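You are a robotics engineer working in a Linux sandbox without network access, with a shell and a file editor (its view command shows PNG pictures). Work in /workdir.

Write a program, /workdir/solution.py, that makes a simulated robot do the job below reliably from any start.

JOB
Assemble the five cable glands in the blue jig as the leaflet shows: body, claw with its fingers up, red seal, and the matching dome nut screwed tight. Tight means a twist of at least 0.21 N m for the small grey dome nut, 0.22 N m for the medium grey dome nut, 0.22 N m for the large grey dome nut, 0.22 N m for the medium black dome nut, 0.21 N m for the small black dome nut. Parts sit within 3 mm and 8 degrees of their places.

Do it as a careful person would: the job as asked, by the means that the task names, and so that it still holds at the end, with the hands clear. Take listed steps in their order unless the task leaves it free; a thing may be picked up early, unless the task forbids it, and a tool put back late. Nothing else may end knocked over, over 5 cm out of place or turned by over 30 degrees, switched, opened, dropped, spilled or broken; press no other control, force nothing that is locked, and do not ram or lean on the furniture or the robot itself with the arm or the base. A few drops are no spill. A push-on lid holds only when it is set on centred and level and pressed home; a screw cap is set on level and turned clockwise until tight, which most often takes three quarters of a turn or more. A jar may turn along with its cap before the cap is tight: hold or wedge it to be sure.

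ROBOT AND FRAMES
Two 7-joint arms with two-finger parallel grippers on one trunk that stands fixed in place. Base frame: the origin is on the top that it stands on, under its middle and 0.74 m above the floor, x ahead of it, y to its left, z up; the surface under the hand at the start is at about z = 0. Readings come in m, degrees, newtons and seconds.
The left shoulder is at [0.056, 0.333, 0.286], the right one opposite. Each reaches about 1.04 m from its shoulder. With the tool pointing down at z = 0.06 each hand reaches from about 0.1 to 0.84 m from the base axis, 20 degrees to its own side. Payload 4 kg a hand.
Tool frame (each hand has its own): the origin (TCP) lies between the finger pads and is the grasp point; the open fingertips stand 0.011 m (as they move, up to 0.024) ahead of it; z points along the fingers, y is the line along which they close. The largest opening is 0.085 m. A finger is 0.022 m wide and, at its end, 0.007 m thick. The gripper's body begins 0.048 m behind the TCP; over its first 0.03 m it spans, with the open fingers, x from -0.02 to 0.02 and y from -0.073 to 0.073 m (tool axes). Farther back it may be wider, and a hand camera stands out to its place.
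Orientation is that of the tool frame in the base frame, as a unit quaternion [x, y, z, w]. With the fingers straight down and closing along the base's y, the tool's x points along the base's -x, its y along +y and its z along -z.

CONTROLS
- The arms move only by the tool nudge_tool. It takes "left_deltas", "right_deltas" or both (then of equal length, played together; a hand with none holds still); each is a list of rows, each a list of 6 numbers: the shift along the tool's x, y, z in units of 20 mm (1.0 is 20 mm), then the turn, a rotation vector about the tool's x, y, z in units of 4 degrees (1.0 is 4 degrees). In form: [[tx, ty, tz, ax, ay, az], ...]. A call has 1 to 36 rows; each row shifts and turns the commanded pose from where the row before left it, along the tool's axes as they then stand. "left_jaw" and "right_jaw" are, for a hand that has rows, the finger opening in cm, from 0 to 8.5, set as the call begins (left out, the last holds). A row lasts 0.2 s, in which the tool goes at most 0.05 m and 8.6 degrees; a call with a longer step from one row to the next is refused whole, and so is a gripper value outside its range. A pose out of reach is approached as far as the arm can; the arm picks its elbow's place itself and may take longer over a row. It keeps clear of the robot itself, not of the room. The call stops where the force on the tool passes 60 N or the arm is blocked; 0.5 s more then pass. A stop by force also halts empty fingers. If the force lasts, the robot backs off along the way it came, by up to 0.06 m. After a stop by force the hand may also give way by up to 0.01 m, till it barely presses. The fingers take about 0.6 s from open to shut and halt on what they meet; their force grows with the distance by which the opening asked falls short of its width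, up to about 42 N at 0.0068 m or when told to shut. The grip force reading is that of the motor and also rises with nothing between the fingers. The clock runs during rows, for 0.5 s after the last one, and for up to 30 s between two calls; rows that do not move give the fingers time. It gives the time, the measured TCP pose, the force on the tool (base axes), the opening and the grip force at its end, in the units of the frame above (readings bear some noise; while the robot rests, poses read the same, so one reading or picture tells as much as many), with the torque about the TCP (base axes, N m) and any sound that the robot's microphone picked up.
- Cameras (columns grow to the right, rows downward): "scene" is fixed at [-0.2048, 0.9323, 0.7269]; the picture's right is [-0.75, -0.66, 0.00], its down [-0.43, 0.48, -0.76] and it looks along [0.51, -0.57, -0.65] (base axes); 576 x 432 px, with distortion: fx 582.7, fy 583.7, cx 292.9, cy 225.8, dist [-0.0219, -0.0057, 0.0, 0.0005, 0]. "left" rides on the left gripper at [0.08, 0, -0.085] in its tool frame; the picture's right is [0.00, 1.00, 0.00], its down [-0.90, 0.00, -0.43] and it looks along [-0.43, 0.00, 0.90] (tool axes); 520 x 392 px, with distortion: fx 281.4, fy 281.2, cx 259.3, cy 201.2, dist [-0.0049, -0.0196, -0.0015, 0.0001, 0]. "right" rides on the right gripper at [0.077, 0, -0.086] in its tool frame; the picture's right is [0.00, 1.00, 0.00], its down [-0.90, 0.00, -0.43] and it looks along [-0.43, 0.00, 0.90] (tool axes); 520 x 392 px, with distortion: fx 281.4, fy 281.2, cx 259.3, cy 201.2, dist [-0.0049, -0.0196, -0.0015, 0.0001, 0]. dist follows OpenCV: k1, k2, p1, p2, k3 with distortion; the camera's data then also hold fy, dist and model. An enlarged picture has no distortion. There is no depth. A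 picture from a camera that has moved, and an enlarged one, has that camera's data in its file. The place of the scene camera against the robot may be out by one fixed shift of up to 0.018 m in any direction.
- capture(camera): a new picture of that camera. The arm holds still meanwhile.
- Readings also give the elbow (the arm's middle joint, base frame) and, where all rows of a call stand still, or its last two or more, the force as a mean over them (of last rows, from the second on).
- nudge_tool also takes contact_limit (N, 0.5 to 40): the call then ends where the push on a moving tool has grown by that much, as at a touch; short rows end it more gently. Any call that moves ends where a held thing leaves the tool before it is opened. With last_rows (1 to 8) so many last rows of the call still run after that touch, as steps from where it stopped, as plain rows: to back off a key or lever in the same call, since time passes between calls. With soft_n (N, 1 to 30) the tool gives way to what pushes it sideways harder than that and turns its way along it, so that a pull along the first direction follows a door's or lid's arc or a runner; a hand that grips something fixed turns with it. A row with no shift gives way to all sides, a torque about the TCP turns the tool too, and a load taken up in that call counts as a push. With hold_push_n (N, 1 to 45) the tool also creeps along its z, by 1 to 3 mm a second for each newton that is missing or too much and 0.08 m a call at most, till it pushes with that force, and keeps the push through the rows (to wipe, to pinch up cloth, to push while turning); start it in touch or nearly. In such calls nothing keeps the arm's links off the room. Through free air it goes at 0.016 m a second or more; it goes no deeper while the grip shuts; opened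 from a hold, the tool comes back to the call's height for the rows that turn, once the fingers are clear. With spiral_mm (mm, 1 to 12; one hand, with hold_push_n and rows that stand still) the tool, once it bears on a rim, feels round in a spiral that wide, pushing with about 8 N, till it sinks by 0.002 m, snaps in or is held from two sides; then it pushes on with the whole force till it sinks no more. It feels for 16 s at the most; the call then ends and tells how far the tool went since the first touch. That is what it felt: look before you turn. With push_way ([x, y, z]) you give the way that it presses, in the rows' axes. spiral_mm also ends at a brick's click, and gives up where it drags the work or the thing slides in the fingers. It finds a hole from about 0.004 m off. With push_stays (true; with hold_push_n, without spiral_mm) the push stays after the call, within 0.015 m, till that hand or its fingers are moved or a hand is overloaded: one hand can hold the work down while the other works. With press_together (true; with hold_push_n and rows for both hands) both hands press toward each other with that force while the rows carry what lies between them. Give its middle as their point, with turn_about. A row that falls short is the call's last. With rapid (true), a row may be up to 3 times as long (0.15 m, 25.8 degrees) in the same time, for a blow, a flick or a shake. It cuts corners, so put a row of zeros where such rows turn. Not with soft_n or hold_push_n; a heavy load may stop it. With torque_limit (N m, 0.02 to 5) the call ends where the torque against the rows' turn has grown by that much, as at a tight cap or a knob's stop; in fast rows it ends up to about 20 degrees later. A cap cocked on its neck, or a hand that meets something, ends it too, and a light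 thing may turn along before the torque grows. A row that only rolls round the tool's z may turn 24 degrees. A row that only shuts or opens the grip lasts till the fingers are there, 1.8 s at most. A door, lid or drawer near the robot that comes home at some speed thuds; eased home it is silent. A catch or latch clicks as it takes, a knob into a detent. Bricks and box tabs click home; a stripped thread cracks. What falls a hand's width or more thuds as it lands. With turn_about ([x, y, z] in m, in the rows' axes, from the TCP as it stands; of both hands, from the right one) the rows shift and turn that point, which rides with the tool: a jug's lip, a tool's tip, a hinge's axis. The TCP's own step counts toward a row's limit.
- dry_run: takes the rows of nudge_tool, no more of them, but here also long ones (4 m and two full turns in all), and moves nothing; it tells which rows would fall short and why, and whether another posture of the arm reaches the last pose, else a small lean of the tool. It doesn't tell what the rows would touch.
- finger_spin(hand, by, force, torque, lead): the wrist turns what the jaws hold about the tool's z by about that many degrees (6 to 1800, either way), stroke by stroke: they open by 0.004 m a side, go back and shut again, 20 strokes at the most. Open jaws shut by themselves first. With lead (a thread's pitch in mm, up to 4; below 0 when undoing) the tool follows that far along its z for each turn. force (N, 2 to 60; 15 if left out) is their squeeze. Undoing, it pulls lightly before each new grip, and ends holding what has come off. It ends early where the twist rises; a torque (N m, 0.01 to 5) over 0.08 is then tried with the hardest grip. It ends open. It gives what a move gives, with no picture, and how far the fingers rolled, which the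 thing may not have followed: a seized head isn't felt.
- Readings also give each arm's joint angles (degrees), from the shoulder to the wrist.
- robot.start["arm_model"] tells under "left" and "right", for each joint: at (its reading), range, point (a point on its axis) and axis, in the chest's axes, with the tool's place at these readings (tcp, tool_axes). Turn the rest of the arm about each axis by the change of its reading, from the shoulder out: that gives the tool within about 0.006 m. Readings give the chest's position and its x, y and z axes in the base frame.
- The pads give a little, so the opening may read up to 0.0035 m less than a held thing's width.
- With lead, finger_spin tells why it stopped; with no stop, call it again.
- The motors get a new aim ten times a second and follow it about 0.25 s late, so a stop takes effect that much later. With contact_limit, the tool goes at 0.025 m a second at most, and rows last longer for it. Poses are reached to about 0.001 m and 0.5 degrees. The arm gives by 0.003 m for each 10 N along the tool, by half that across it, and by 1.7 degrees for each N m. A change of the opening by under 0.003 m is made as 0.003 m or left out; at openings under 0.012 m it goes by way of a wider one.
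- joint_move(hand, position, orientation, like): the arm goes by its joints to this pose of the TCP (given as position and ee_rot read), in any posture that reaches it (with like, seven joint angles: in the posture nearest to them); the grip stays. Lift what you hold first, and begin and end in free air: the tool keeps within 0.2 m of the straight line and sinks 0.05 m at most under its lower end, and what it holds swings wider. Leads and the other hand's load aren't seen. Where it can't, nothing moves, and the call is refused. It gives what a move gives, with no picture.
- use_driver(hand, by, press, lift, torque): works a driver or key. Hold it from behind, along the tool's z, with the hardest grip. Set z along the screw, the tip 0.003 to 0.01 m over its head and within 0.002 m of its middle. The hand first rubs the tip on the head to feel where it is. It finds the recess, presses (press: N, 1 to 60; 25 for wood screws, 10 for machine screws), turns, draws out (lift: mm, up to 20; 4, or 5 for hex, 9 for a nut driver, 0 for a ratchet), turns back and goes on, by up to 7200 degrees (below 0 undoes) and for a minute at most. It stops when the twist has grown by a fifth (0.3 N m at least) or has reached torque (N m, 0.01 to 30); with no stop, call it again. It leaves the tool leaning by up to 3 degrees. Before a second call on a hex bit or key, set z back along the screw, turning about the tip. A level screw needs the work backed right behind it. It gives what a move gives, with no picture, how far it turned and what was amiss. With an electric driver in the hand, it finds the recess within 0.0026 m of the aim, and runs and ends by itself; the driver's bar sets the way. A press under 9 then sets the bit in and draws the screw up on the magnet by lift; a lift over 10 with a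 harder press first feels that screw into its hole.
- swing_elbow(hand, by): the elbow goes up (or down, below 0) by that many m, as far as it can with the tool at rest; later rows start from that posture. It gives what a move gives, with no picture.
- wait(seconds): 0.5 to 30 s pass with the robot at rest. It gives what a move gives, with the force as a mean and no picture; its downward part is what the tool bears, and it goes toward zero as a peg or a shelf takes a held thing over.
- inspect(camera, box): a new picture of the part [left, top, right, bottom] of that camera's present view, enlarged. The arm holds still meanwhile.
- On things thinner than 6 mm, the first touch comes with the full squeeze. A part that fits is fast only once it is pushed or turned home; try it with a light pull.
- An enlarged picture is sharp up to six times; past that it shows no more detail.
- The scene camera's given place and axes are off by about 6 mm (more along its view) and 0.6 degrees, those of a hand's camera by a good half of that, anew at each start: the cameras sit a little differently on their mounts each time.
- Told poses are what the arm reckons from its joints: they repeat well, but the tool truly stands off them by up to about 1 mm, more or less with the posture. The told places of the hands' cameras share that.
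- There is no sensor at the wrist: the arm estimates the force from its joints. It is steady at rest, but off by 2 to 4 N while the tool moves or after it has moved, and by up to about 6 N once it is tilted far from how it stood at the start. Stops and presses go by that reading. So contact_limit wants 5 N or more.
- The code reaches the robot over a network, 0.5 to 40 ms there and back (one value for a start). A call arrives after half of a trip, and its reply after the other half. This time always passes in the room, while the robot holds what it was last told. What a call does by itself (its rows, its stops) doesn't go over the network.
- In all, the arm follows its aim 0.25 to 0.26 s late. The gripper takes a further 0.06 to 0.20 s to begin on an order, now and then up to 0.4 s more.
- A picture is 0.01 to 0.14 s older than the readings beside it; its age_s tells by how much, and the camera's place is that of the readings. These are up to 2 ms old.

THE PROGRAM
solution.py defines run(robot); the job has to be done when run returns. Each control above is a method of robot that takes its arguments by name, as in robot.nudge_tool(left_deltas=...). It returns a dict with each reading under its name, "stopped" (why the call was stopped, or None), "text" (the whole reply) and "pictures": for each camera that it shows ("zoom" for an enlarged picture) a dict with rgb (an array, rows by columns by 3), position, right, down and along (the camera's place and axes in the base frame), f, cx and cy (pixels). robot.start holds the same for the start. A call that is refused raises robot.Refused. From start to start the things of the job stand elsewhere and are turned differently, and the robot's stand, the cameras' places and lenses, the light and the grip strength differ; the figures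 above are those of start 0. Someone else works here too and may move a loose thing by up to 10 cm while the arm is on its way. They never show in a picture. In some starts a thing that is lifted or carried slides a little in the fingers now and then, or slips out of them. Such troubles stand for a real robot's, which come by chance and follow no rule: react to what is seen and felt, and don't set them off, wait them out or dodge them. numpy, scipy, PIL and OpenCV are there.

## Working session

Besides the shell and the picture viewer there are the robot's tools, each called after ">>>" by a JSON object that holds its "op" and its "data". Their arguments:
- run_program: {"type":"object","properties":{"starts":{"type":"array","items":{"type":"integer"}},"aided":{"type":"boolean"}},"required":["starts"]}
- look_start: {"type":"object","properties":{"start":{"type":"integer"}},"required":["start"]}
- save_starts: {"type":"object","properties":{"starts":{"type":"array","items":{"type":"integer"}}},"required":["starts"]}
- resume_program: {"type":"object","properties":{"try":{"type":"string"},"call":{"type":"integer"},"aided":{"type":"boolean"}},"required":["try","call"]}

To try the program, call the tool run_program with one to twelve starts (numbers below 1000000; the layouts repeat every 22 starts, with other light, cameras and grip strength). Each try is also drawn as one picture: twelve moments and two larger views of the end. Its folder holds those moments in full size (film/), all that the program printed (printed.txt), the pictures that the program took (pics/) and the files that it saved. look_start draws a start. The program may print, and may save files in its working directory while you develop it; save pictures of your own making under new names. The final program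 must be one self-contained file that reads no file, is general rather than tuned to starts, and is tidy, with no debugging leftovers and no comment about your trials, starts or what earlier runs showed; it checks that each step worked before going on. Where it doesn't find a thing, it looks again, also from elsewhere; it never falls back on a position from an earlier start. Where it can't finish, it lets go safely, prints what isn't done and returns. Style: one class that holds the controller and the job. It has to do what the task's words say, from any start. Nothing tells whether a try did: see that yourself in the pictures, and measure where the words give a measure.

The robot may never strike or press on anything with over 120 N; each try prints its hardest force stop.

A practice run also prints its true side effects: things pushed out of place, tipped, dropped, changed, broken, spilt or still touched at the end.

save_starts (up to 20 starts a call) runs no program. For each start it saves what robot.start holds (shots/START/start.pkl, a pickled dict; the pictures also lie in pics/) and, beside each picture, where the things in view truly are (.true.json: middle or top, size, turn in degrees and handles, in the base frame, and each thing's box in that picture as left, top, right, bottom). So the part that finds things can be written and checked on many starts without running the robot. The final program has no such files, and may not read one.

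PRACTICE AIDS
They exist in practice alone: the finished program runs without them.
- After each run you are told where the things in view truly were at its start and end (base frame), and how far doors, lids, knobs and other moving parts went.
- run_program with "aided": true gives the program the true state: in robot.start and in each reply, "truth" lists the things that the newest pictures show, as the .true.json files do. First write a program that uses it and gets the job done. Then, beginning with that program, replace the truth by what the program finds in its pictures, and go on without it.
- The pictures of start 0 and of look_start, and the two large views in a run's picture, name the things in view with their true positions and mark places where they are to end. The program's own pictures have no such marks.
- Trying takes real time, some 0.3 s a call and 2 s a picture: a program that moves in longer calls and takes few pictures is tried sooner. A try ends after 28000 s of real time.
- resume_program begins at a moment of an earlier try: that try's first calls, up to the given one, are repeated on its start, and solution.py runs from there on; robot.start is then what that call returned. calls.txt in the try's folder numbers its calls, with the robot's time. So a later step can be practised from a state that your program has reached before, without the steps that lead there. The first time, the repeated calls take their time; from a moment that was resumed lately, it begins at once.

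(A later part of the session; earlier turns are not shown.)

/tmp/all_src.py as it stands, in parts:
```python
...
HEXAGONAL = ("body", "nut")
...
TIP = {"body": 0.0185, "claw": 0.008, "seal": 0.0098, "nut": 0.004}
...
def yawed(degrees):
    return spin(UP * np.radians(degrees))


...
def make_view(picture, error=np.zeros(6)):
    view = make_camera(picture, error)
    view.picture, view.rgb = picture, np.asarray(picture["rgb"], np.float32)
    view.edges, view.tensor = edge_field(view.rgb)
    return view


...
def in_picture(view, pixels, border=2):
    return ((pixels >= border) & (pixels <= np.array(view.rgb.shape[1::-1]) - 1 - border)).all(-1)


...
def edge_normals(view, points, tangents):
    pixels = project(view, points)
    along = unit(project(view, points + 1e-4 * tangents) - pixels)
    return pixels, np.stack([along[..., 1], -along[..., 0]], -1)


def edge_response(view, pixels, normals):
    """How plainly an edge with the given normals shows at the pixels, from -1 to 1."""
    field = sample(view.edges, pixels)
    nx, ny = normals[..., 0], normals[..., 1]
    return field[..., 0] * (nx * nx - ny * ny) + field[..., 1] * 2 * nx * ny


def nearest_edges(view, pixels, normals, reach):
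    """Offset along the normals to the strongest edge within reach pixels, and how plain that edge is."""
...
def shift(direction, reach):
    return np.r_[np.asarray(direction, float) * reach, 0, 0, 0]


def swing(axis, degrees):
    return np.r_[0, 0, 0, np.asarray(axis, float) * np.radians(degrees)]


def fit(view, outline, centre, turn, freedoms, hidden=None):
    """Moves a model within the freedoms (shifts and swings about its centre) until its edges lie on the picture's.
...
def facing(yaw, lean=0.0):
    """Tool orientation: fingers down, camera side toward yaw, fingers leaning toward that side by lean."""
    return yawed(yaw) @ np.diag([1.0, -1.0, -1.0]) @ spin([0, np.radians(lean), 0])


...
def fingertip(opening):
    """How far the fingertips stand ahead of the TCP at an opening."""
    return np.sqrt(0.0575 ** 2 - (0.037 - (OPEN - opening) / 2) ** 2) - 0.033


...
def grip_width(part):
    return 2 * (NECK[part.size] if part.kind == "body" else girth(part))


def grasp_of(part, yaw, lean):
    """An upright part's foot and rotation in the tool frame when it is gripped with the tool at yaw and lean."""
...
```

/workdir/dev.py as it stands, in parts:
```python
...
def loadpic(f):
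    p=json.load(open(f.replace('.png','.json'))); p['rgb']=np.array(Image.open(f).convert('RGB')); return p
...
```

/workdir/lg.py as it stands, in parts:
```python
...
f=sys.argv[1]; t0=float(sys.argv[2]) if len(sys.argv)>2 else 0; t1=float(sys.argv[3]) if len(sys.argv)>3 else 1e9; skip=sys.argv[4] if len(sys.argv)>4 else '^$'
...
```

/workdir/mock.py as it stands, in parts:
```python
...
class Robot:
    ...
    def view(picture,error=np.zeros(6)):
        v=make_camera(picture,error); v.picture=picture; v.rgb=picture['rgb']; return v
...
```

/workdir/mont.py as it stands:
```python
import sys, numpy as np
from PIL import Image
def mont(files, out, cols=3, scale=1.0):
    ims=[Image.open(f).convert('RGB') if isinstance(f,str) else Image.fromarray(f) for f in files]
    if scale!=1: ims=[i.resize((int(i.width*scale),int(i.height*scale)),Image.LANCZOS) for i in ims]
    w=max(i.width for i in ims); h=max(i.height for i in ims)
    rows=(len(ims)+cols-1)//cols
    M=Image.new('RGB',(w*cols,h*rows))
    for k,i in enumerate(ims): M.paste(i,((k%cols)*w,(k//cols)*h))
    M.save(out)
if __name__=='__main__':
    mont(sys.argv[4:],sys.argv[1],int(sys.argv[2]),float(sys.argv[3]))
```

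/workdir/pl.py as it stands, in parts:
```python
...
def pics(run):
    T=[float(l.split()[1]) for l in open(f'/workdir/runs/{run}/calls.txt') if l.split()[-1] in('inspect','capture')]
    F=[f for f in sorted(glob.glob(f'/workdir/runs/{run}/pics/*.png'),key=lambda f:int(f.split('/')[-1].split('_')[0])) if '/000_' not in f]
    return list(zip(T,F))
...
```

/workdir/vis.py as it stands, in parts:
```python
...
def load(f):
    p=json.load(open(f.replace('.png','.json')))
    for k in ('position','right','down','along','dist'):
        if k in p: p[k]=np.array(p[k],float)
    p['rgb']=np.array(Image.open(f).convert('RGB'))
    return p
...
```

View /workdir/start0/pics/000_scene.png

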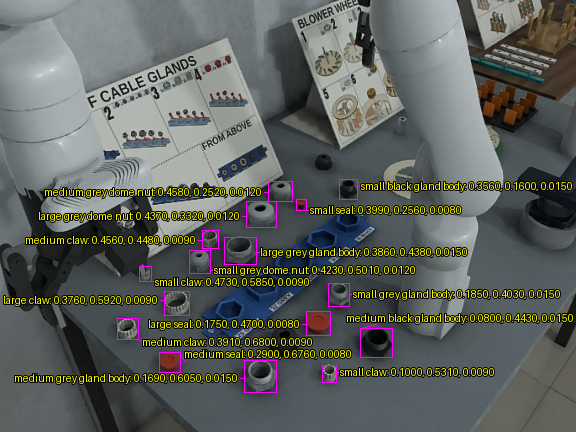

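```bash
cd /workdir && cat mock.py lg.py pl.py dev.py; ls runs | tail -8; ls runs/020_start0; ls runs/020_start0/pics | wc -l; du -sh runs; df -h /workdir | tail -1
```

```text
"""Kinematic stand-in for the robot with vision replaced by the truth; only for catching logic errors."""
import sys, json, glob, time, os, traceback
import numpy as np
from types import SimpleNamespace as NS
from scipy.spatial.transform import Rotation as Rot
import dev
S={}; exec(compile(open('/workdir/solution.py').read(),'/workdir/solution.py','exec'),S); globals().update({k:v for k,v in S.items() if not k.startswith('__')})
JIG=json.load(open('/workdir/jigs.json'))
def layout(s):
    J=np.r_[JIG[str(s)],0]; P=[NS(kind=t.kind,size=t.size,black=t.black,centre=np.r_[t.xy,0],turn=yawed(t.yaw)) for t in dev.truth(s)]
    if os.path.exists(f'/workdir/layouts/{s}.json'):
        P=[NS(kind=k,size=z,black=b,centre=np.r_[x,y,0],turn=yawed(a)) for k,z,b,x,y,a in json.load(open(f'/workdir/layouts/{s}.json'))]
    rng=np.random.default_rng(s)
    for kind in HEIGHT:
        need=[(z,b and kind in HEXAGONAL) for z,b,_ in POCKETS]
        for p in P:
            if p.kind==kind: need.remove((p.size,p.black))
        for z,b in need:
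            while True:
                c=J+[rng.uniform(-0.25,0.16),rng.uniform(-0.28,0.28),0]
                if (abs(c-J)[0]>0.08 or abs(c-J)[1]>0.24) and all(np.linalg.norm(c-p.centre)>0.06 for p in P) and robot_gap(c[None])[0]>0.04: break
            P.append(NS(kind=kind,size=z,black=b,centre=c,turn=yawed(rng.uniform(0,60))))
    return J,P
class Robot:
    class Refused(Exception): pass
    def __init__(s,start):
        s.J,s.parts=layout(start); s.p=np.array([0.2067,0.7817,0.306]); s.R=facing(180); s.w=0.085; s.t=0; s.held=None; s.calls=0; s.pics=0; s.nut=None; s.start={}
    def reply(s,stopped=None):
        s.calls+=1
        q,c=joints_for(s.p[None],s.R[None])
        return {'t':s.t,'left_position':s.p.tolist(),'left_ee_rot':Rot.from_matrix(s.R).as_quat().tolist(),'left_grip_width':s.w,'left_gripper_force':20,'left_joint angles':q[0].tolist(),'stopped':stopped,'left_contact_force':[0,0,0],'left_ft_torque':[0,0,0],'text':''}
    def wait(s,seconds): s.t+=seconds; return s.reply()
    def pic(s):
        s.pics+=1; s.t+=0.3
        return dict(rgb=np.zeros((392,520,3),'u1')[:392,:520],position=s.p+s.R@[0.08,0,-0.085],right=s.R[:,1],down=s.R@[-0.903,0,-0.43],along=s.R@[-0.43,0,0.903],f=281.4,cx=259.3,cy=201.2)
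    def capture(s,camera): return {'pictures':{'left':s.pic()}}
    def inspect(s,camera,box):
        assert 0<=box[0]<box[2]<=520 and 0<=box[1]<box[3]<=392, box
        p=s.pic(); k=520/(box[2]-box[0]); p.update(f=281.4*k,cx=(259.3-box[0])*k,cy=(201.2-box[1])*k); return {'pictures':{'zoom':p}}
    def sync(s):
        if s.held: s.held.centre,s.held.turn=s.p+s.R@s.g[0],s.R@s.g[1]
    def joint_move(s,hand,position,orientation,like):
        s.t+=2.5
        if hand=='left': s.p,s.R=np.array(position),Rot.from_quat(orientation).as_matrix(); s.sync(); assert np.isfinite(joints_for(s.p[None],s.R[None])[1][0]),'unreachable'
        return s.reply()
    def nudge_tool(s,left_deltas,left_jaw=None,contact_limit=None,torque_limit=None,hold_push_n=None):
        assert 1<=len(left_deltas)<=36; s.t+=0.5
        if left_jaw is not None:
            w=left_jaw/100; assert 0<=w<=0.085; s.t+=0.6
            if w>s.w:
                if s.held:
                    p=s.held; on=abs(p.centre-s.J)[0]<0.01 and abs(p.centre-s.J)[1]<0.17
                    p.centre=p.centre*[1,1,0]+UP*(SEAT[p.kind] if on else 0)
                s.held=None; s.w=w
            else:
                tip=s.p+s.R[:,2]*0.02; near=[p for p in s.parts if np.linalg.norm(p.centre+UP*(TIP[p.kind]+0.004)-tip)<0.016 and w<grip_width(p)]
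                if near:
                    s.held=p=max(near,key=grip_width); s.w=grip_width(p); s.g=s.R.T@(p.centre-s.p),s.R.T@p.turn
                else: s.w=w
        for r in np.array(left_deltas):
            d,a=r[:3]*0.02,r[3:]*4
            assert np.linalg.norm(d)<=0.05 and np.linalg.norm(a)<=(24 if np.abs(r[:5]).max()<1e-5 else 8.6),r
            s.p=s.p+s.R@d; s.R=s.R@spin(np.radians(a)); s.t+=max(0.2,np.linalg.norm(d)/0.025 if contact_limit else 0); s.sync()
            if not np.isfinite(joints_for(s.p[None],s.R[None])[1][0]): print('   out of reach',s.p.round(3),joints_for(s.p[None],s.R[None])[0].round())
            if torque_limit and s.held:
                s.held.turned=getattr(s.held,'turned',0)+np.linalg.norm(a)
                if s.held.turned>1465: return s.reply('twist')
        return s.reply()
def play(start):
    r=Robot(start); G=S['GlandAssembler']
    def view(picture,error=np.zeros(6)):
        v=make_camera(picture,error); v.picture=picture; v.rgb=picture['rgb']; return v
    S['make_view']=view
    S['fit']=lambda view,outline,centre,turn,freedoms,hidden=None:(hidden and hidden(centre[None]+[[0,0,0.01]]),(centre.copy(),turn.copy(),0.8))[1]
    S['find_plate']=lambda v:NS(centre=r.J,turn=np.eye(3))
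    S['find_parts']=lambda v:[NS(kind=p.kind,size=p.size,black=p.black,centre=p.centre.copy(),turn=p.turn.copy(),score=0.8,evidence=3,whole=True,distance=np.linalg.norm(v.eye-p.centre)) for p in r.parts if p.centre[2]<0.001 and in_picture(v,project(v,p.centre[None]),25)[0]]
    S['find_furniture']=lambda *a:([(np.array([0.208,-0.208,-1]),np.array([0.41,0.235,0.27])),(np.array([0.176,-0.6,-1]),np.array([0.38,-0.358,0.27]))],[(r.J[:2]+[-0.018,-0.378],0.077,0.03)])
    if os.path.exists('log.txt'): os.remove('log.txt')
    t=time.time(); S['run'](r); L=open('log.txt').read()
    print(start,'placed',sum(p.centre[2]>0.001 for p in r.parts),'tight',sum(getattr(p,'turned',0)>1465 for p in r.parts),'t',round(r.t),'calls',r.calls,'pics',r.pics,'staged',L.count('set down'),'cpu',round(time.time()-t),[l for l in L.split('\n') if 'FAILED' in l],flush=True)
if __name__=='__main__':
    os.makedirs('/tmp/mock%s'%sys.argv[1],exist_ok=True); os.chdir('/tmp/mock%s'%sys.argv[1])
    for a in sys.argv[1:]:
        try: play(int(a))
        except Exception: print(a,traceback.format_exc()[-900:])
import sys,re
def short(l):
    l=l.replace('np.float64','').replace('np.True_','T').replace('np.False_','F').replace('score ','').replace(', ',',').replace('-0.0,','0,').replace('0.0,','0,')
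    l=re.sub(r'stopped in row (\d+) \(left hand\): the (force|torque|twist).*',r'STOP\1',l); l=l.replace(' None','')
    l=re.sub(r'(-?\d+\.\d+)',lambda m:(m.group(1) if abs(float(m.group(1)))<1 and len(m.group(1).split('.')[1])<=2 else '%.1f'%float(m.group(1)) if abs(float(m.group(1)))>=1 else '%.2f'%float(m.group(1))),l) if 'look' not in l and 'LOST' not in l and 'set down' not in l else l
    return l
f=sys.argv[1]; t0=float(sys.argv[2]) if len(sys.argv)>2 else 0; t1=float(sys.argv[3]) if len(sys.argv)>3 else 1e9; skip=sys.argv[4] if len(sys.argv)>4 else '^$'
out=''
for l in open(f'/workdir/runs/{f}/log.txt'):
    l=l.rstrip(); t=float(l.split()[0])
    if not t0<=t<=t1 or re.search(skip,l): continue
    body=short(l.split(None,1)[1].strip())[:200]
    out+=(f'\n{t:.0f} ' if not l.split(' ',1)[1].startswith(' ') else ' | ')+body
print(out)
import sys,glob
from mont import mont
def pics(run):
    T=[float(l.split()[1]) for l in open(f'/workdir/runs/{run}/calls.txt') if l.split()[-1] in('inspect','capture')]
    F=[f for f in sorted(glob.glob(f'/workdir/runs/{run}/pics/*.png'),key=lambda f:int(f.split('/')[-1].split('_')[0])) if '/000_' not in f]
    return list(zip(T,F))
if __name__=='__main__':
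    run=sys.argv[1]; sel=[]
    for r in sys.argv[2].split(','):
        t0,t1=map(float,r.split('-')); sel+=[(t,f) for t,f in pics(run) if t0<=t<=t1]
    print([(t,f.split('/')[-1][:-4]) for t,f in sel])
    mont([f for _,f in sel],'/tmp/m.png',int(sys.argv[3]) if len(sys.argv)>3 else 4,float(sys.argv[4]) if len(sys.argv)>4 else 0.8)
import glob, json, re, os, sys
import numpy as np
from PIL import Image
open('/tmp/all_src.py','w').write(''.join(open(f).read() for f in sorted(glob.glob('/workdir/src/[a-f]_*.py')))); exec(compile(open('/tmp/all_src.py').read(), '/tmp/all_src.py', 'exec'))
def loadpic(f):
    p=json.load(open(f.replace('.png','.json'))); p['rgb']=np.array(Image.open(f).convert('RGB')); return p
def truth(s):
    out=[]
    for f in glob.glob(f'/workdir/shots/{s%22}/pics/*.true.json'):
        for t in json.load(open(f))['things']:
            n=t['name']
            if not any(k in n for k in ('gland body','claw','seal','dome nut')): continue
            kind='body' if 'body' in n else 'claw' if 'claw' in n else 'seal' if 'seal' in n else 'nut'
            c=np.array(t['centre'][:2])
            if any(np.linalg.norm(c-o.xy)<0.005 for o in out): continue
            out.append(SimpleNamespace(kind=kind,size=['small','medium','large'].index(n.split()[0]),black='black' in n,xy=c,yaw=t['yaw']))
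    return out
def overlay(view, pts, s=2, gain=1.0):
    im=cv2.resize(np.clip(view.rgb*gain,0,255).astype('u1'),None,fx=s,fy=s,interpolation=cv2.INTER_CUBIC)
    cols=[(0,255,0),(255,255,0),(0,255,255),(255,0,255),(255,128,0)]
    for i,C in enumerate(pts):
        for u in (project(view,C)+0.5)*s-0.5:
            if np.all(np.abs(u)<5000): cv2.circle(im,(int(round(u[0])),int(round(u[1]))),1,cols[i%5],-1)
    return im
def model_points(view,kind,size,c,turn,step=0.001):
    return c+contour(kind,size,turn.T@(view.eye-c),step)[0]@turn.T
from mont import mont
018_start8
019_start0
019_start13
019_start21
019_start8
020_start0
020_start21
020_start8
calls.txt
film
film.png
log.txt
pics
printed.txt
solution.py
734
648M	runs
/dev/vda        252G  2.3G   79G   3% /
```

```bash
cd /workdir && cat > pairs.py <<'E'
import re,sys,json
from pl import pics
def pairs(run):
    P=pics(run); L=[l.rstrip() for l in open(f'/workdir/runs/{run}/log.txt')]; out=[]; last=None
    def near(t): return min(P,key=lambda p:abs(p[0]-t))[1]
    for i,l in enumerate(L):
        t=float(l.split()[0])
        if l.split()[1]=='look': kind,size=l.split()[2],int(l.split()[3])
        if l.split()[1]=='grip': last=[f for tt,f in P if tt>=t-0.6][0]
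        if l.split()[1]=='held': out.append((kind,size,t,last,[f for tt,f in P if tt<=t+0.6][-1]))
    return out
if __name__=='__main__':
    from mont import mont
    Q=pairs(sys.argv[1]); sel=[Q[int(i)] for i in sys.argv[2].split(',')]
    print([(q[0],q[1],q[2]) for q in sel],len(Q))
    mont([f for q in sel for f in q[3:]],'/tmp/m.png',4,0.75)
E
python3 pairs.py 020_start8 0,3,5,8,10,13,15,17; head -5 runs/020_start8/calls.txt
```

```text
[('body', 2, 107.0), ('body', 0, 163.0), ('claw', 2, 200.0), ('claw', 1, 238.0), ('claw', 0, 272.0), ('seal', 2, 306.0), ('seal', 2, 315.0), ('seal', 1, 517.0)] 28
1 1.1 s wait
2 1.1 s capture
3 4.0 s joint_move
4 13.0 s joint_move
5 13.1 s capture
```

View /tmp/m.png

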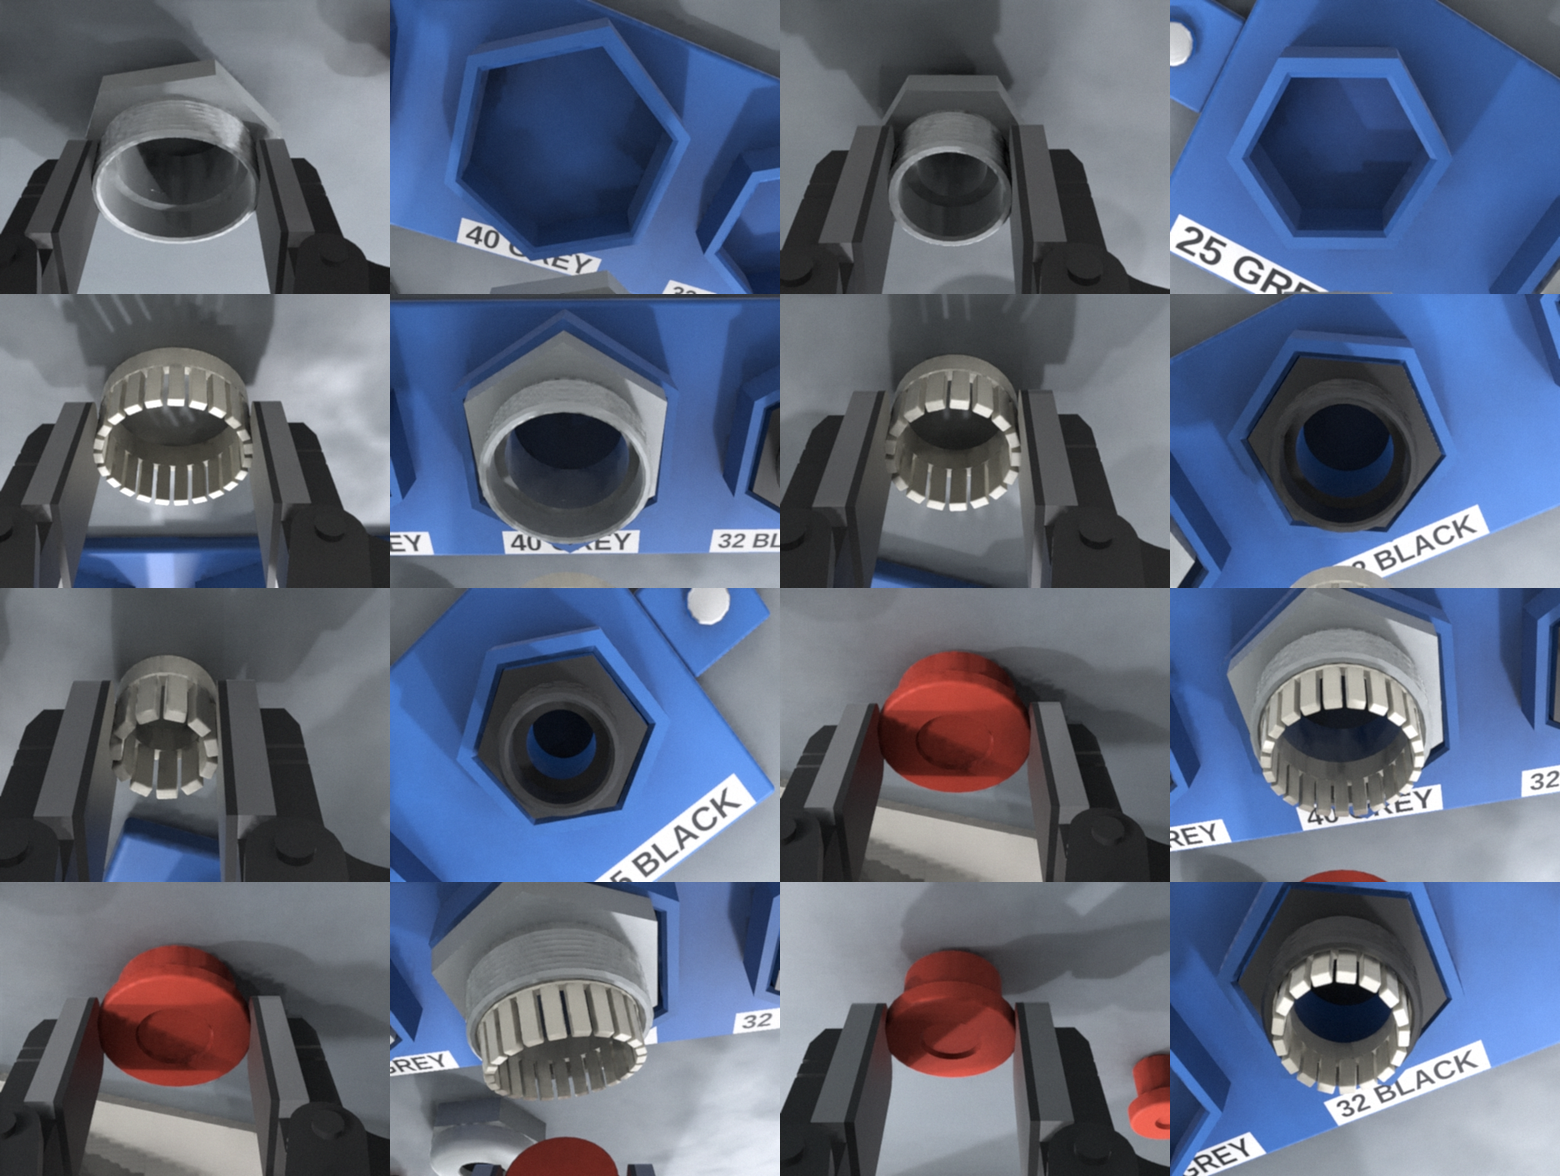

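```bash
cd /workdir && sed -n 95,125p runs/020_start8/calls.txt | tr '\n' ';'; echo; python3 lg.py 020_start8 95 125; python3 -c "
from pl import pics
print([(t,f.split('/')[-1]) for t,f in pics('020_start8') if 90<t<125])"; cat runs/020_start8/pics/$(ls runs/020_start8/pics | grep zoom.json | head -1); grep adjust runs/020_start*/log.txt | awk -F: '{a[$1]=$2} END{for(k in a) print k,a[k]}'
```

```text
95 121.1 s nudge_tool;96 122.7 s nudge_tool;97 123.8 s nudge_tool;98 123.8 s inspect;99 126.7 s nudge_tool;100 126.7 s inspect;101 126.8 s inspect;102 127.8 s nudge_tool;103 128.5 s nudge_tool;104 130.1 s nudge_tool;105 131.0 s nudge_tool;106 132.1 s nudge_tool;107 132.1 s inspect;108 136.5 s joint_move;109 136.5 s inspect;110 138.5 s joint_move;111 139.4 s nudge_tool;112 139.4 s inspect;113 140.2 s nudge_tool;114 141.8 s nudge_tool;115 143.4 s nudge_tool;116 143.4 s inspect;117 146.1 s nudge_tool;118 146.1 s inspect;119 146.2 s inspect;120 147.2 s nudge_tool;121 147.9 s nudge_tool;122 149.5 s nudge_tool;123 150.8 s nudge_tool;124 151.9 s nudge_tool;125 151.9 s inspect;

95 look body 2 [0.153,0.095] body2:0.88 seal0:0.92 | plan ('0.65',0.01,T,-12) | refine body 0.75 [0.56,-0.41] yaw 0.2 | lower left -0.1 [0.20,0.03] [0.4,-0.3,1.5] | grip -0.4 25.7 | refine body 0.62 [0.47,0.39] yaw 0.4 | carry 0 1 14 gap 0.01 | held 0.60 [-1.6,0,2.2] [0,-0.75,0.0] w -0.4 | refine pocket 0.71 [0.07,0.07] yaw 0.0 | lower left 2.3 [-0.87,-0.43] [-0.2,-1.3,8.1] | refine body 0.48 [2.6,-0.34] yaw -0.2 | seated body 2 0.48 off 2.6 tilt [1.6,-11.1,0.27] 0.59
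113 DONE body 2 False
117 look body 1 [0.165,0.562] body1:0.89 | plan ('0.70',0.01,T,-12) | refine body 0.76 [-0.39,-0.24] yaw 0.3 | lower left -0.1 [-0.25,-0.11] [2.7,0,1.0] | grip -1.2 28.4 | refine body 0.66 [0.47,-0.27] yaw 0.5 | carry 0 1 8 gap 0.02
[(95.2, '086_zoom.png'), (98.5, '089_zoom.png'), (102.6, '094_zoom.png'), (106.8, '097_zoom.png'), (106.9, '098_zoom.png'), (112.7, '105_zoom.png'), (117.3, '107_zoom.png'), (120.3, '111_zoom.png'), (123.8, '115_zoom.png')]
{"position": [0.3811, 0.4003, 0.4902], "right": [-0.001, -1.0, 0.0005], "down": [-0.9046, 0.0012, 0.4261], "along": [-0.4261, -0.0, -0.9046], "f": 1589.0, "cx": 454.0, "cy": 612.0, "age_s": 0.023}runs/020_start21/log.txt 31 adjust [4.94, -2.08, 4.86] [-0.193, 0.719, -0.12] [0.291, 0.495] -0.022
runs/020_start0/log.txt 32 adjust [1.6, 7.42, 10.12] [0.141, -0.282, -0.133] [0.292, 0.396] 0.021
runs/020_start8/log.txt 34 adjust [5.01, 0.63, 2.62] [-0.314, -0.124, -0.242] [0.293, 0.295] 0.098
```

```bash
cd /workdir && sed -i 's/\[f for tt,f in P if tt<=t+0.6\]\[-1\]/[f for tt,f in P if tt>=t-0.6][0]/' pairs.py && cat > e9.py <<'E'
from dev import *
from pairs import pairs
import pickle
def calib(run):
    l=[l for l in open(f'/workdir/runs/{run}/log.txt') if ' adjust ' in l][-1]
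    a,b=re.findall(r'\[.*?\]',l)[:2]; return np.r_[np.array(eval(a))/1000,np.radians(eval(b))]
AX=np.array([[0,1,0],[-0.9046,0,-0.4261],[-0.4261,0,0.9046]])
def toolview(f,err):
    p=loadpic(f); p.update(position=[0.08,0,-0.085],right=AX[0],down=AX[1],along=AX[2]); return make_view(p,err)
def screen(view,width):
    def hidden(points):
        rays = points[:, None] + (view.eye - points)[:, None] * np.linspace(0.01, 0.8, 40)[:, None]
        return ((abs(rays[..., 0]) < 0.012) & (abs(rays[..., 1]) > width / 2 + 0.0005) & (rays[..., 2] < fingertip(width) + 0.001)).any(1)
    return hidden
if __name__=='__main__':
  D=[]
  for run in ('020_start0','020_start8','020_start21'):
    err=calib(run)
    for kind,size,t,a,b in pairs(run):
        va=toolview(a,err); best=(-1,)
        for lean in (0,12,-12,20,-20):
            for yaw in (range(0,60,10) if kind in HEXAGONAL else [0]):
                part=SimpleNamespace(kind=kind,size=size,turn=yawed(yaw)); c,R=grasp_of(part,0,lean)
                c,R,s=fit(va,partial(contour,kind,size),c,R,[shift(facing(0,lean).T[:,0],0.003),shift((0,1,0),0.002),swing(R[:,2],6)],screen(va,grip_width(part)))
                if s>best[0]: best=(s,c,R,lean)
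        D.append((run,kind,size,t,a,b,err,best)); print(run[4:],kind,size,t,'%.2f'%best[0],best[3],end='; ')
  pickle.dump(D,open('/tmp/pairs.pkl','wb'))
E
time python3 e9.py
```

```text
start0 body 2 86.0 0.62 -12; start0 body 1 104.0 0.54 0; start0 body 1 144.0 0.44 -20; start0 body 0 161.0 0.33 -20; start0 body 0 180.0 0.44 -20; start0 claw 2 200.0 0.57 -12; start0 claw 1 216.0 0.53 0; start0 claw 1 221.0 0.53 0; start0 claw 1 226.0 0.53 0; start0 claw 1 230.0 0.53 0; start0 claw 1 252.0 0.58 0; start0 claw 1 257.0 0.58 0; start0 claw 1 261.0 0.58 0; start0 claw 1 266.0 0.58 0; start0 claw 1 286.0 0.61 0; start0 claw 1 291.0 0.61 0; start0 claw 1 295.0 0.61 0; start0 claw 1 300.0 0.61 0; start0 claw 1 320.0 0.61 0; start0 claw 1 324.0 0.61 0; start0 claw 1 329.0 0.61 0; start0 claw 1 334.0 0.61 0; start0 claw 1 354.0 0.52 0; start0 claw 1 358.0 0.52 0; start0 claw 1 363.0 0.52 0; start0 claw 1 368.0 0.52 0; start0 claw 1 388.0 0.61 0; start0 claw 1 392.0 0.61 0; start0 claw 1 397.0 0.61 0; start0 claw 1 401.0 0.61 0; start0 claw 1 421.0 0.60 0; start0 claw 1 426.0 0.60 0; start0 claw 1 442.0 0.47 -12; start0 claw 1 447.0 0.47 -12; start0 claw 1 451.0 0.47 -12; start0 claw 0 474.0 0.45 0; start0 claw 0 492.0 0.44 -12; start0 seal 2 510.0 0.44 -12; start0 seal 1 527.0 0.51 0; start0 seal 0 797.0 0.50 -12; start0 seal 0 802.0 0.50 -12; start0 seal 0 806.0 0.50 -12; start0 seal 0 810.0 0.50 -12; start0 seal 0 831.0 0.48 20; start0 seal 0 848.0 0.59 0; start0 seal 0 852.0 0.59 0; start0 seal 0 857.0 0.59 0; start0 seal 0 861.0 0.59 0; start0 seal 0 880.0 0.58 0; start0 seal 0 885.0 0.58 0; start0 seal 0 889.0 0.58 0; start0 seal 0 893.0 0.58 0; start0 seal 0 912.0 0.56 0; start0 seal 0 916.0 0.56 0; start0 seal 0 921.0 0.56 0; start0 seal 0 925.0 0.56 0; start0 seal 0 944.0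 0.57 0; start0 nut 2 963.0 0.46 -12; start0 nut 1 1077.0 0.72 0; start0 nut 0 1195.0 0.69 0; start8 body 2 107.0 0.42 -20; start8 body 1 127.0 0.41 -20; start8 body 1 146.0 0.43 -12; start8 body 0 163.0 0.50 12; start8 body 0 182.0 0.39 12; start8 claw 2 200.0 0.27 -20; start8 claw 2 204.0 0.27 -20; start8 claw 1 222.0 0.33 -20; start8 claw 1 238.0 0.34 -12; start8 claw 0 255.0 0.38 -12; start8 claw 0 272.0 0.36 12; start8 claw 0 276.0 0.36 12; start8 seal 2 302.0 0.32 -20; start8 seal 2 306.0 0.32 -20; start8 seal 2 311.0 0.32 -20; start8 seal 2 315.0 0.32 -20; start8 seal 1 485.0 0.37 -20; start8 seal 1 517.0 0.23 -20; start8 seal 0 541.0 0.44 -20; start8 seal 0 545.0 0.44 -20; start8 seal 0 550.0 0.44 -20; start8 seal 0 554.0 0.44 -20; start8 seal 0 573.0 0.44 12; start8 seal 0 608.0 0.48 12; start8 nut 1 628.0 0.40 -20; start8 nut 1 806.0 0.36 12; start8 nut 1 811.0 0.36 12; start8 nut 0 923.0 0.24 -20; start21 body 2 84.0 0.43 12; start21 body 1 101.0 0.39 12; start21 body 1 106.0 0.39 12; start21 body 1 110.0 0.39 12; start21 body 1 131.0 0.40 -20; start21 body 1 136.0 0.40 -20; start21 body 0 154.0 0.38 12; start21 body 0 178.0 0.40 -20; start21 body 0 183.0 0.40 -20; start21 body 0 188.0 0.40 -20; start21 body 0 193.0 0.40 -20; start21 body 0 216.0 0.36 -20; start21 body 0 222.0 0.36 -20; start21 claw 2 244.0 0.29 12; start21 claw 1 261.0 0.31 12; start21 claw 1 299.0 0.30 -12; start21 claw 0 319.0 0.34 -12; start21 claw 0 323.0 0.34 -12; start21 claw 0 328.0 0.34 -12; start21 claw 0 347.0 0.31 0; start21 claw 0 351.0 0.31 0; start21 claw 0 356.0 0.31 0; start21 claw 0 360.0 0.31 0; start21 claw 0 383.0 0.32 0; start21 seal 2 407.0 0.37 -20; start21 seal 1 462.0 0.30 12; start21 seal 1 480.0 0.14 12; start21 seal 0 497.0 0.32 -20; start21 seal 0 518.0 0.40 -20;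 start21 nut 2 537.0 0.30 12; start21 nut 1 654.0 0.33 20; start21 nut 1 769.0 0.35 20; start21 nut 0 885.0 0.38 12; start21 nut 0 1037.0 0.35 -20; 
real	0m37.973s
user	1m11.182s
sys	0m0.608s
```

```bash
cd /workdir && python3 - <<'E'
import re
s=open('e9.py').read()
s=s.replace('''def toolview(f,err):
    p=loadpic(f); p.update(position=[0.08,0,-0.085],right=AX[0],down=AX[1],along=AX[2]); return make_view(p,err)''','''@lru_cache(None)
def mount(s):
    st=pickle.load(open(f'/workdir/shots/{s}/start.pkl','rb')); p=st['pictures']['left']; R=Rotation.from_quat(st['left_ee_rot']).as_matrix()
    return R.T@(np.array(p['position'])-st['left_position']),np.array([p['right'],p['down'],p['along']])@R
def toolview(f,err):
    pos,A=mount(int(re.search(r'start(\\d+)',f).group(1)))
    p=loadpic(f); p.update(position=pos,right=A[0],down=A[1],along=A[2]); return make_view(p,err)''')
s=s.replace("print(run[4:],kind,size,t,'%.2f'%best[0],best[3],end='; ')","print('%.2f'%best[0],end=' ')")
open('e9.py','w').write(s)
E
python3 -c "
from e9 import *
for s in range(22): print(s,(mount(s)[0]*1000).round(1),mount(s)[1][2].round(3),end=' | ')"; python3 e9.py
```

```text
0 [ 79.5   0.4 -85.6] [-0.43  -0.     0.903] | 1 [ 77.1   0.4 -87. ] [-0.43  -0.001  0.903] | 2 [ 77.2   0.2 -87.1] [-0.43   0.002  0.903] | 3 [ 77.5   0.1 -87. ] [-0.43  -0.002  0.903] | 4 [ 76.6  -0.6 -86.9] [-0.431 -0.     0.902] | 5 [ 76.2   0.1 -87.2] [-0.429  0.     0.903] | 6 [ 77.2   0.5 -87.2] [-0.429  0.001  0.903] | 7 [ 76.7  -0.2 -86.9] [-0.428  0.001  0.904] | 8 [ 76.2   0.  -86.7] [-0.432  0.001  0.902] | 9 [ 76.3   0.2 -87.2] [-0.429 -0.     0.903] | 10 [ 77.1   0.4 -87. ] [-0.431  0.     0.902] | 11 [ 76.9  -0.5 -86.9] [-0.431  0.001  0.902] | 12 [ 76.7   0.9 -86.8] [-0.432  0.     0.902] | 13 [ 76.3   0.4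 -86.8] [-0.43   0.     0.903] | 14 [ 77.1   0.6 -86.7] [-0.431  0.     0.902] | 15 [ 76.4   0.1 -87. ] [-0.428  0.001  0.904] | 16 [ 77.3   0.2 -86.5] [-0.431  0.001  0.903] | 17 [ 76.    0.  -86.7] [-0.429  0.001  0.903] | 18 [ 77.   -0.2 -86.6] [-0.43  -0.001  0.903] | 19 [ 76.6   0.5 -87.3] [-0.429  0.001  0.903] | 20 [ 77.4  -0.  -86.9] [-0.431  0.     0.902] | 21 [ 77.2   0.4 -87. ] [-0.43  -0.002  0.903] | 0.60 0.66 0.59 0.38 0.55 0.63 0.62 0.62 0.62 0.62 0.61 0.61 0.61 0.61 0.64 0.64 0.64 0.64 0.68 0.68 0.68 0.68 0.64 0.64 0.64 0.64 0.65 0.65 0.65 0.65 0.64 0.64 0.59 0.59 0.59 0.51 0.51 0.51 0.54 0.55 0.55 0.55 0.55 0.51 0.61 0.61 0.61 0.61 0.58 0.58 0.58 0.58 0.56 0.56 0.56 0.56 0.56 0.65 0.73 0.70 0.63 0.65 0.59 0.68 0.65 0.63 0.63 0.59 0.66 0.59 0.55 0.55 0.62 0.62 0.62 0.62 0.58 0.59 0.60 0.60 0.60 0.60 0.59 0.50 0.72 0.66 0.66 0.63 0.68 0.60 0.60 0.60 0.58 0.58 0.61 0.57 0.57 0.57 0.57 0.47 0.47 0.54 0.58 0.56 0.49 0.49 0.49 0.44 0.44 0.44 0.44 0.57 0.61 0.67 0.64 0.69 0.54 0.69 0.73 0.64 0.70 0.67 
```

```bash
cd /workdir && cat > e10.py <<'E'
from e9 import *
def traced(view, outline, centre, turn, hidden):
    """A model's edges, in its own frame, moved onto the plain edges that a picture shows near them."""
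    points, tangents = outline(turn.T @ (view.eye - centre))
    places = centre + points @ turn.T
    pixels, normals = edge_normals(view, places, tangents @ turn.T)
    offset, plain = nearest_edges(view, pixels, normals, 5.0)
    across = (normals * offset[:, None] / view.focus) @ view.axes[:2] * ((places - view.eye) @ view.axes[2])[:, None]
    keep = (plain > 0.5) & in_picture(view, pixels) & ~hidden(places)
    return (points + across @ turn)[keep], tangents[keep]
D=pickle.load(open('/tmp/pairs.pkl','rb')); seen=set()
for run,kind,size,t,a,b,err,(s,c,R,lean) in D:
    if a in seen and len(sys.argv)<2: continue
    seen.add(a)
    va,vb=toolview(a,err),toolview(b,err); w=grip_width(SimpleNamespace(kind=kind,size=size))
    O=traced(va,partial(contour,kind,size,step=0.0005),c,R,screen(va,w))
    pitch=swing((0,1,0),12); pitch[:3]=-np.cross(pitch[3:],TIP[kind]*R[:,2])
    F=[shift((1,0,0),0.005),shift((0,0,1),0.006),pitch]
    px,n=edge_normals(vb,c+O[0]@R.T,O[1]@R.T); s0=edge_response(vb,px,n).mean()
    px,n=edge_normals(va,c+O[0]@R.T,O[1]@R.T); sa=edge_response(va,px,n).mean()
    c2,R2,s2=fit(vb,lambda eye:O,c,R,F)
    c3,R3,s3=fit(vb,lambda eye:O,c,R,np.array(F)*0.1)
    f=lambda c2,R2:'%5.1f %5.1f %5.1f'%((c2-c)[0]*1e3,(c2-c)[2]*1e3,Rotation.from_matrix(R2@R.T).as_rotvec(degrees=True)[1])
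    print(run[9:],kind[0]+str(size),int(t),len(O[0]),'%.2f %.2f'%(sa,s0),'|',f(c2,R2),'%.2f'%s2,'|',f(c3,R3),'%.2f'%s3)
E
python3 e10.py
```

```text
0 b2 86 792 0.91 0.83 |  -0.1   0.1  -0.1 0.83 |  -0.1   0.1  -0.1 0.83
0 b1 104 598 0.89 0.72 |  -0.1   0.0  -0.1 0.72 |  -0.1   0.0  -0.1 0.72
0 b1 144 651 0.91 0.81 |  -0.1   0.1  -0.1 0.82 |  -0.1   0.1  -0.1 0.82
0 b0 161 395 0.85 0.76 |  -0.1   0.1  -0.1 0.76 |  -0.1   0.1  -0.1 0.76
0 b0 180 464 0.90 0.87 |  -0.2   0.1  -0.2 0.87 |  -0.2   0.1  -0.2 0.87
0 c2 200 529 0.91 0.79 |  -0.1   0.1  -0.1 0.79 |  -0.1   0.1  -0.1 0.79
0 c1 216 427 0.89 0.76 |  -0.0  -0.0  -0.2 0.76 |  -0.0  -0.0  -0.2 0.76
0 c1 252 412 0.91 0.79 |  -0.0  -0.0  -0.2 0.79 |  -0.0  -0.0  -0.2 0.79
0 c1 286 424 0.90 0.76 |  -0.1   0.1  -0.2 0.76 |  -0.1   0.1  -0.2 0.76
0 c1 320 431 0.92 0.75 |  -0.1   0.1  -0.2 0.75 |  -0.1   0.1  -0.2 0.75
0 c1 354 425 0.92 0.79 |  -0.1   0.1  -0.2 0.78 |  -0.1   0.1  -0.2 0.78
0 c1 388 421 0.90 0.77 |  -0.1   0.1  -0.3 0.78 |  -0.1   0.1  -0.3 0.78
0 c1 421 426 0.91 0.76 |  -0.0   0.0  -0.2 0.76 |  -0.0   0.0  -0.2 0.76
0 c1 442 379 0.91 0.72 |  -0.1   0.1  -0.1 0.72 |  -0.1   0.1  -0.1 0.72
0 c0 474 266 0.91 0.82 |   0.0  -0.1  -0.1 0.82 |   0.0  -0.1  -0.1 0.82
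0 c0 492 257 0.91 0.67 |  -0.1   0.1  -0.2 0.67 |  -0.1   0.1  -0.2 0.67
0 s2 510 296 0.91 0.86 |  -0.2   0.1  -0.1 0.87 |  -0.2   0.1  -0.1 0.87
0 s1 527 234 0.90 0.84 |  -0.1   0.2   0.0 0.85 |  -0.1   0.2   0.0 0.85
0 s0 797 174 0.88 0.86 |  -0.2   0.2  -0.4 0.85 |  -0.2   0.2  -0.4 0.85
0 s0 831 123 0.89 0.85 |  -0.0   0.0   0.0 0.85 |  -0.0   0.0   0.0 0.85
0 s0 848 166 0.86 0.78 |  -0.2   0.3  -0.1 0.78 |  -0.2   0.3  -0.1 0.78
0 s0 880 162 0.86 0.73 |  -0.3   0.3  -0.1 0.74 |  -0.2   0.3  -0.2 0.74
0 s0 912 164 0.84 0.75 |  -0.3   0.4   0.1 0.76 |  -0.2   0.3  -0.1 0.76
0 s0 944 155 0.86 0.77 |  -0.3   0.3   0.1 0.78 |  -0.2   0.2  -0.2 0.78
0 n2 963 651 0.90 0.85 |  -0.1   0.1  -0.2 0.85 |  -0.1   0.1  -0.2 0.85
0 n1 1077 567 0.90 0.76 |  -0.0   0.0  -0.1 0.76 |  -0.0   0.0  -0.1 0.76
0 n0 1195 415 0.91 0.87 |  -0.1   0.1  -0.2 0.87 |  -0.1   0.1  -0.2 0.87
8 b2 107 790 0.91 0.82 |  -0.3   0.3  -0.3 0.83 |  -0.3   0.2  -0.3 0.83
8 b1 127 636 0.90 0.81 |  -0.1   0.1  -0.0 0.81 |  -0.1   0.1  -0.0 0.81
8 b1 146 616 0.90 0.85 |  -0.2   0.0  -0.5 0.85 |  -0.2   0.0  -0.5 0.85
8 b0 163 436 0.91 0.80 |  -0.0  -0.0  -0.1 0.80 |  -0.0  -0.0  -0.1 0.80
8 b0 182 511 0.90 0.86 |  -0.1   0.1  -0.1 0.86 |  -0.1   0.1  -0.1 0.86
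8 c2 200 542 0.90 0.76 |  -0.1   0.0  -0.1 0.76 |  -0.1   0.0  -0.1 0.76
8 c1 222 380 0.90 0.84 |   0.0  -0.1  -0.2 0.84 |   0.0  -0.1  -0.2 0.84
8 c1 238 431 0.91 0.77 |  -0.1   0.0  -0.2 0.77 |  -0.1   0.0  -0.2 0.77
8 c0 255 286 0.91 0.79 |  -0.0   0.0  -0.1 0.79 |  -0.0   0.0  -0.1 0.79
8 c0 272 278 0.91 0.79 |  -0.2   0.2  -0.3 0.79 |  -0.2   0.2  -0.3 0.79
8 s2 302 389 0.89 0.73 |   0.1  -0.2   1.3 0.77 |  -0.3   0.3  -0.6 0.73
8 s1 485 278 0.90 0.89 |   0.0  -0.0   0.1 0.89 |   0.0  -0.0   0.1 0.89
8 s1 517 282 0.88 0.84 |  -0.1   0.0   0.1 0.84 |  -0.1   0.0   0.1 0.84
8 s0 541 179 0.93 0.89 |  -0.3   0.4   0.1 0.89 |  -0.2   0.3   0.1 0.89
8 s0 573 173 0.86 0.79 |  -0.3   0.4   0.6 0.79 |  -0.2   0.2  -0.2 0.79
8 s0 608 109 0.90 0.87 |   0.3  -0.0   0.7 0.87 |   0.1  -0.0   0.2 0.87
8 n1 628 579 0.91 0.86 |   0.0  -0.1  -0.0 0.86 |   0.0  -0.1  -0.0 0.86
8 n1 806 490 0.88 0.84 |  -0.3   0.2  -0.6 0.85 |  -0.3   0.2  -0.5 0.85
8 n0 923 401 0.85 0.84 |   0.1  -0.1   0.1 0.84 |   0.1  -0.1   0.1 0.84
21 b2 84 890 0.90 0.75 |  -0.1   0.1  -0.1 0.75 |  -0.1   0.1  -0.1 0.75
21 b1 101 558 0.90 0.79 |  -0.2   0.1  -0.3 0.80 |  -0.2   0.1  -0.3 0.80
21 b1 131 623 0.89 0.71 |  -0.5   0.6  -0.4 0.72 |  -0.3   0.4  -0.3 0.72
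21 b0 154 480 0.88 0.84 |  -0.1   0.0  -0.1 0.84 |  -0.1   0.0  -0.1 0.84
21 b0 178 509 0.89 0.79 |  -0.1   0.1   0.0 0.79 |  -0.1   0.1   0.0 0.79
21 b0 216 425 0.89 0.81 |  -0.2   0.2  -0.2 0.81 |  -0.2   0.2  -0.1 0.81
21 c2 244 475 0.90 0.77 |  -0.0  -0.0  -0.1 0.77 |  -0.0  -0.0  -0.1 0.77
21 c1 261 378 0.89 0.82 |   0.1  -0.1  -0.0 0.82 |   0.1  -0.1  -0.0 0.82
21 c1 299 416 0.90 0.81 |   0.1  -0.2  -0.1 0.81 |   0.1  -0.2  -0.1 0.81
21 c0 319 241 0.89 0.75 |   0.0  -0.2  -0.2 0.77 |   0.0  -0.1  -0.1 0.77
21 c0 347 234 0.90 0.77 |  -0.1  -0.0  -0.1 0.77 |  -0.1  -0.0  -0.1 0.77
21 c0 383 260 0.91 0.73 |   0.1  -0.1   0.1 0.72 |   0.0  -0.1   0.1 0.72
21 s2 407 385 0.89 0.78 |  -0.1   0.1   0.6 0.82 |  -0.2   0.1   0.3 0.81
21 s1 462 277 0.87 0.45 |  -0.6  -0.0   0.9 0.80 |  -0.6  -0.1  -0.3 0.78
21 s1 480 320 0.88 0.71 |  -0.1  -0.0   0.6 0.71 |  -0.2   0.2  -0.3 0.71
21 s0 497 171 0.89 0.79 |  -0.4   0.6   0.4 0.79 |  -0.3   0.5   0.3 0.79
21 s0 518 159 0.91 0.88 |  -0.1  -0.1  -0.4 0.89 |  -0.1  -0.1  -0.4 0.89
21 n2 537 643 0.87 0.73 |  -0.1   0.1   0.0 0.73 |  -0.1   0.1   0.0 0.73
21 n1 654 518 0.90 0.82 |  -0.2   0.1  -0.4 0.82 |  -0.2   0.1  -0.3 0.82
21 n1 769 489 0.86 0.82 |  -0.2   0.3  -0.2 0.84 |  -0.2   0.3  -0.2 0.84
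21 n0 885 456 0.88 0.88 |  -0.1   0.0  -0.1 0.88 |  -0.1   0.0  -0.1 0.88
21 n0 1037 412 0.88 0.83 |  -0.2   0.2  -0.3 0.82 |  -0.2   0.2  -0.2 0.82
```

```bash
cd /workdir && for s in 0 8 21; do echo "== $s"; grep "refine pocket" runs/020_start$s/log.txt | awk '{printf "%s%s ", $6,$7}'; echo; python3 - <<E
import re,numpy as np
L=open('/workdir/runs/020_start$s/log.txt').read().split('\n'); out=''
for i,l in enumerate(L):
    if ' plan ' in l and 'refine' in L[i+1] and 'grip' in L[i+3]:
        v=lambda l:np.array(eval(re.search(r'\[.*?\]',l).group(0)))
        a,b=v(L[i+1]),v(L[i+4]); out+='%s%s %.1f/%.1f/%.1f; '%(L[i+1].split()[2][0],l.split(',')[-1].strip(' )'),np.linalg.norm(a),np.linalg.norm(b),np.linalg.norm(a+b))
print(out)
E
done; python3 -c "
import pickle;s=pickle.load(open('/workdir/shots/0/start.pkl','rb'));m=s['arm_model']['left'];print([j['range'] for j in m['joints']] if 'joints' in m else m)"
```

```text
== 0
[-0.022,-0.072] [-0.071,-0.302] [-0.117,-0.128] [-0.213,-0.223] [-0.316,-0.295] 
b-12 0.7/0.2/0.8; b0 0.2/0.1/0.3; b-30 0.6/0.4/0.3; b-12 0.3/0.3/0.4; b-20 0.3/0.6/0.3; b-12 0.4/0.3/0.4; c-12 0.5/0.2/0.5; c0 0.1/0.6/0.7; c0 0.4/0.3/0.6; c0 0.6/0.5/1.1; c0 0.4/0.5/0.9; c0 0.4/0.7/1.2; c0 0.4/0.6/0.6; c0 0.5/0.4/0.9; c-12 0.9/0.8/1.5; c0 0.4/0.8/0.7; c-12 0.7/0.2/0.8; s-12 0.4/1.0/0.9; s0 0.4/0.5/0.6; s-12 0.5/1.0/1.4; s0 0.8/1.4/1.5; s0 0.2/0.9/1.0; s0 0.3/1.1/1.1; s0 0.2/0.7/0.5; s0 0.5/1.0/1.3; n-12 0.5/0.5/1.0; n0 0.8/0.4/1.1; n0 0.6/0.6/1.1; 
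== 8
[0.068,0.073] [0.067,0.016] [-0.203,-0.039] [0.088,0.014] [-0.62,0.039] 
b-30 0.7/1.0/1.3; b-12 0.7/0.6/1.0; b-12 0.5/0.5/0.5; b0 1.0/0.4/1.0; b0 0.4/0.3/0.4; b-12 0.5/0.6/0.7; c-12 0.2/0.4/0.6; c-12 0.2/0.7/0.8; c0 0.2/0.5/0.7; c0 0.5/0.4/0.7; c0 0.3/0.5/0.7; s-12 0.4/1.2/1.6; s-12 0.5/1.3/1.8; s-20 0.7/1.7/2.5; s-12 0.4/1.7/1.9; s0 0.4/0.5/0.8; s-30 0.4/2.3/2.3; s0 0.5/1.7/2.0; n-12 0.7/0.2/0.9; n0 1.1/0.2/1.2; n-20 0.5/0.9/0.6; 
== 21
[0.16,-0.004] [-0.24,0.013] [0.422,-0.12] [-0.131,0.085] [0.091,0.115] [-0.017,-0.125] [0.126,0.014] [-0.003,0.161] [0.045,-0.216] [-0.013,0.146] [-0.239,0.008] [0.458,-0.149] [-0.161,-0.168] 
b0 0.7/0.5/0.6; b0 0.2/0.6/0.4; b-12 0.1/0.4/0.4; b0 0.5/0.2/0.6; b-12 0.8/0.6/0.4; b-12 0.9/0.7/1.5; c0 0.2/0.9/1.0; c0 0.3/0.8/0.7; c-30 0.8/0.8/1.5; c0 0.8/0.6/0.5; c0 0.6/0.6/0.5; c-12 0.4/0.8/1.0; c-12 0.6/0.8/1.4; s-12 1.1/0.6/1.5; s-30 0.5/1.6/2.1; s0 0.4/1.0/1.4; s-20 0.8/1.6/1.9; s0 0.8/0.7/1.4; s-12 0.6/1.1/1.7; n0 0.8/0.5/0.9; n0 0.5/0.7/1.1; n0 0.7/0.3/0.5; n0 0.1/0.5/0.4; n-12 0.5/0.5/0.6; 
{'at': [-55.14, 23.96, 26.56, 78.12, -10.62, 80.29, -98.53], 'range': [[-175.0, 175.0], [-126.0, 126.0], [-175.0, 175.0], [2.0, 145.0], [-175.0, 175.0], [-117.0, 117.0], [-175.0, 175.0]], 'point': [[0.06, 0.33, -0.1283], [0.0556, 0.3331, 0.0], [0.0992, 0.4068, 0.1923], [0.1542, 0.4758, 0.3834], [0.1908, 0.6779, 0.3473], [0.2064, 0.7812, 0.3296], [0.2066, 0.7814, 0.1622]], 'axis': [[0.0, 0.0, -1.0], [-0.8206, 0.5715, 0.0], [0.2321, 0.3333, 0.9138], [-0.9675, 0.176, 0.1816], [0.1459, 0.975, -0.1673], [-0.989, 0.148, 0.0], [0.0002, 0.0014, -1.0]], 'slides': [False, False, False, False, False, False, False], 'tcp': [0.2067, 0.7816, 0.0201], 'tool_axes': [[-1.0, -0.0002, -0.0002], [-0.0002, 1.0, 0.0014], [0.0002, 0.0014, -1.0]]}
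```

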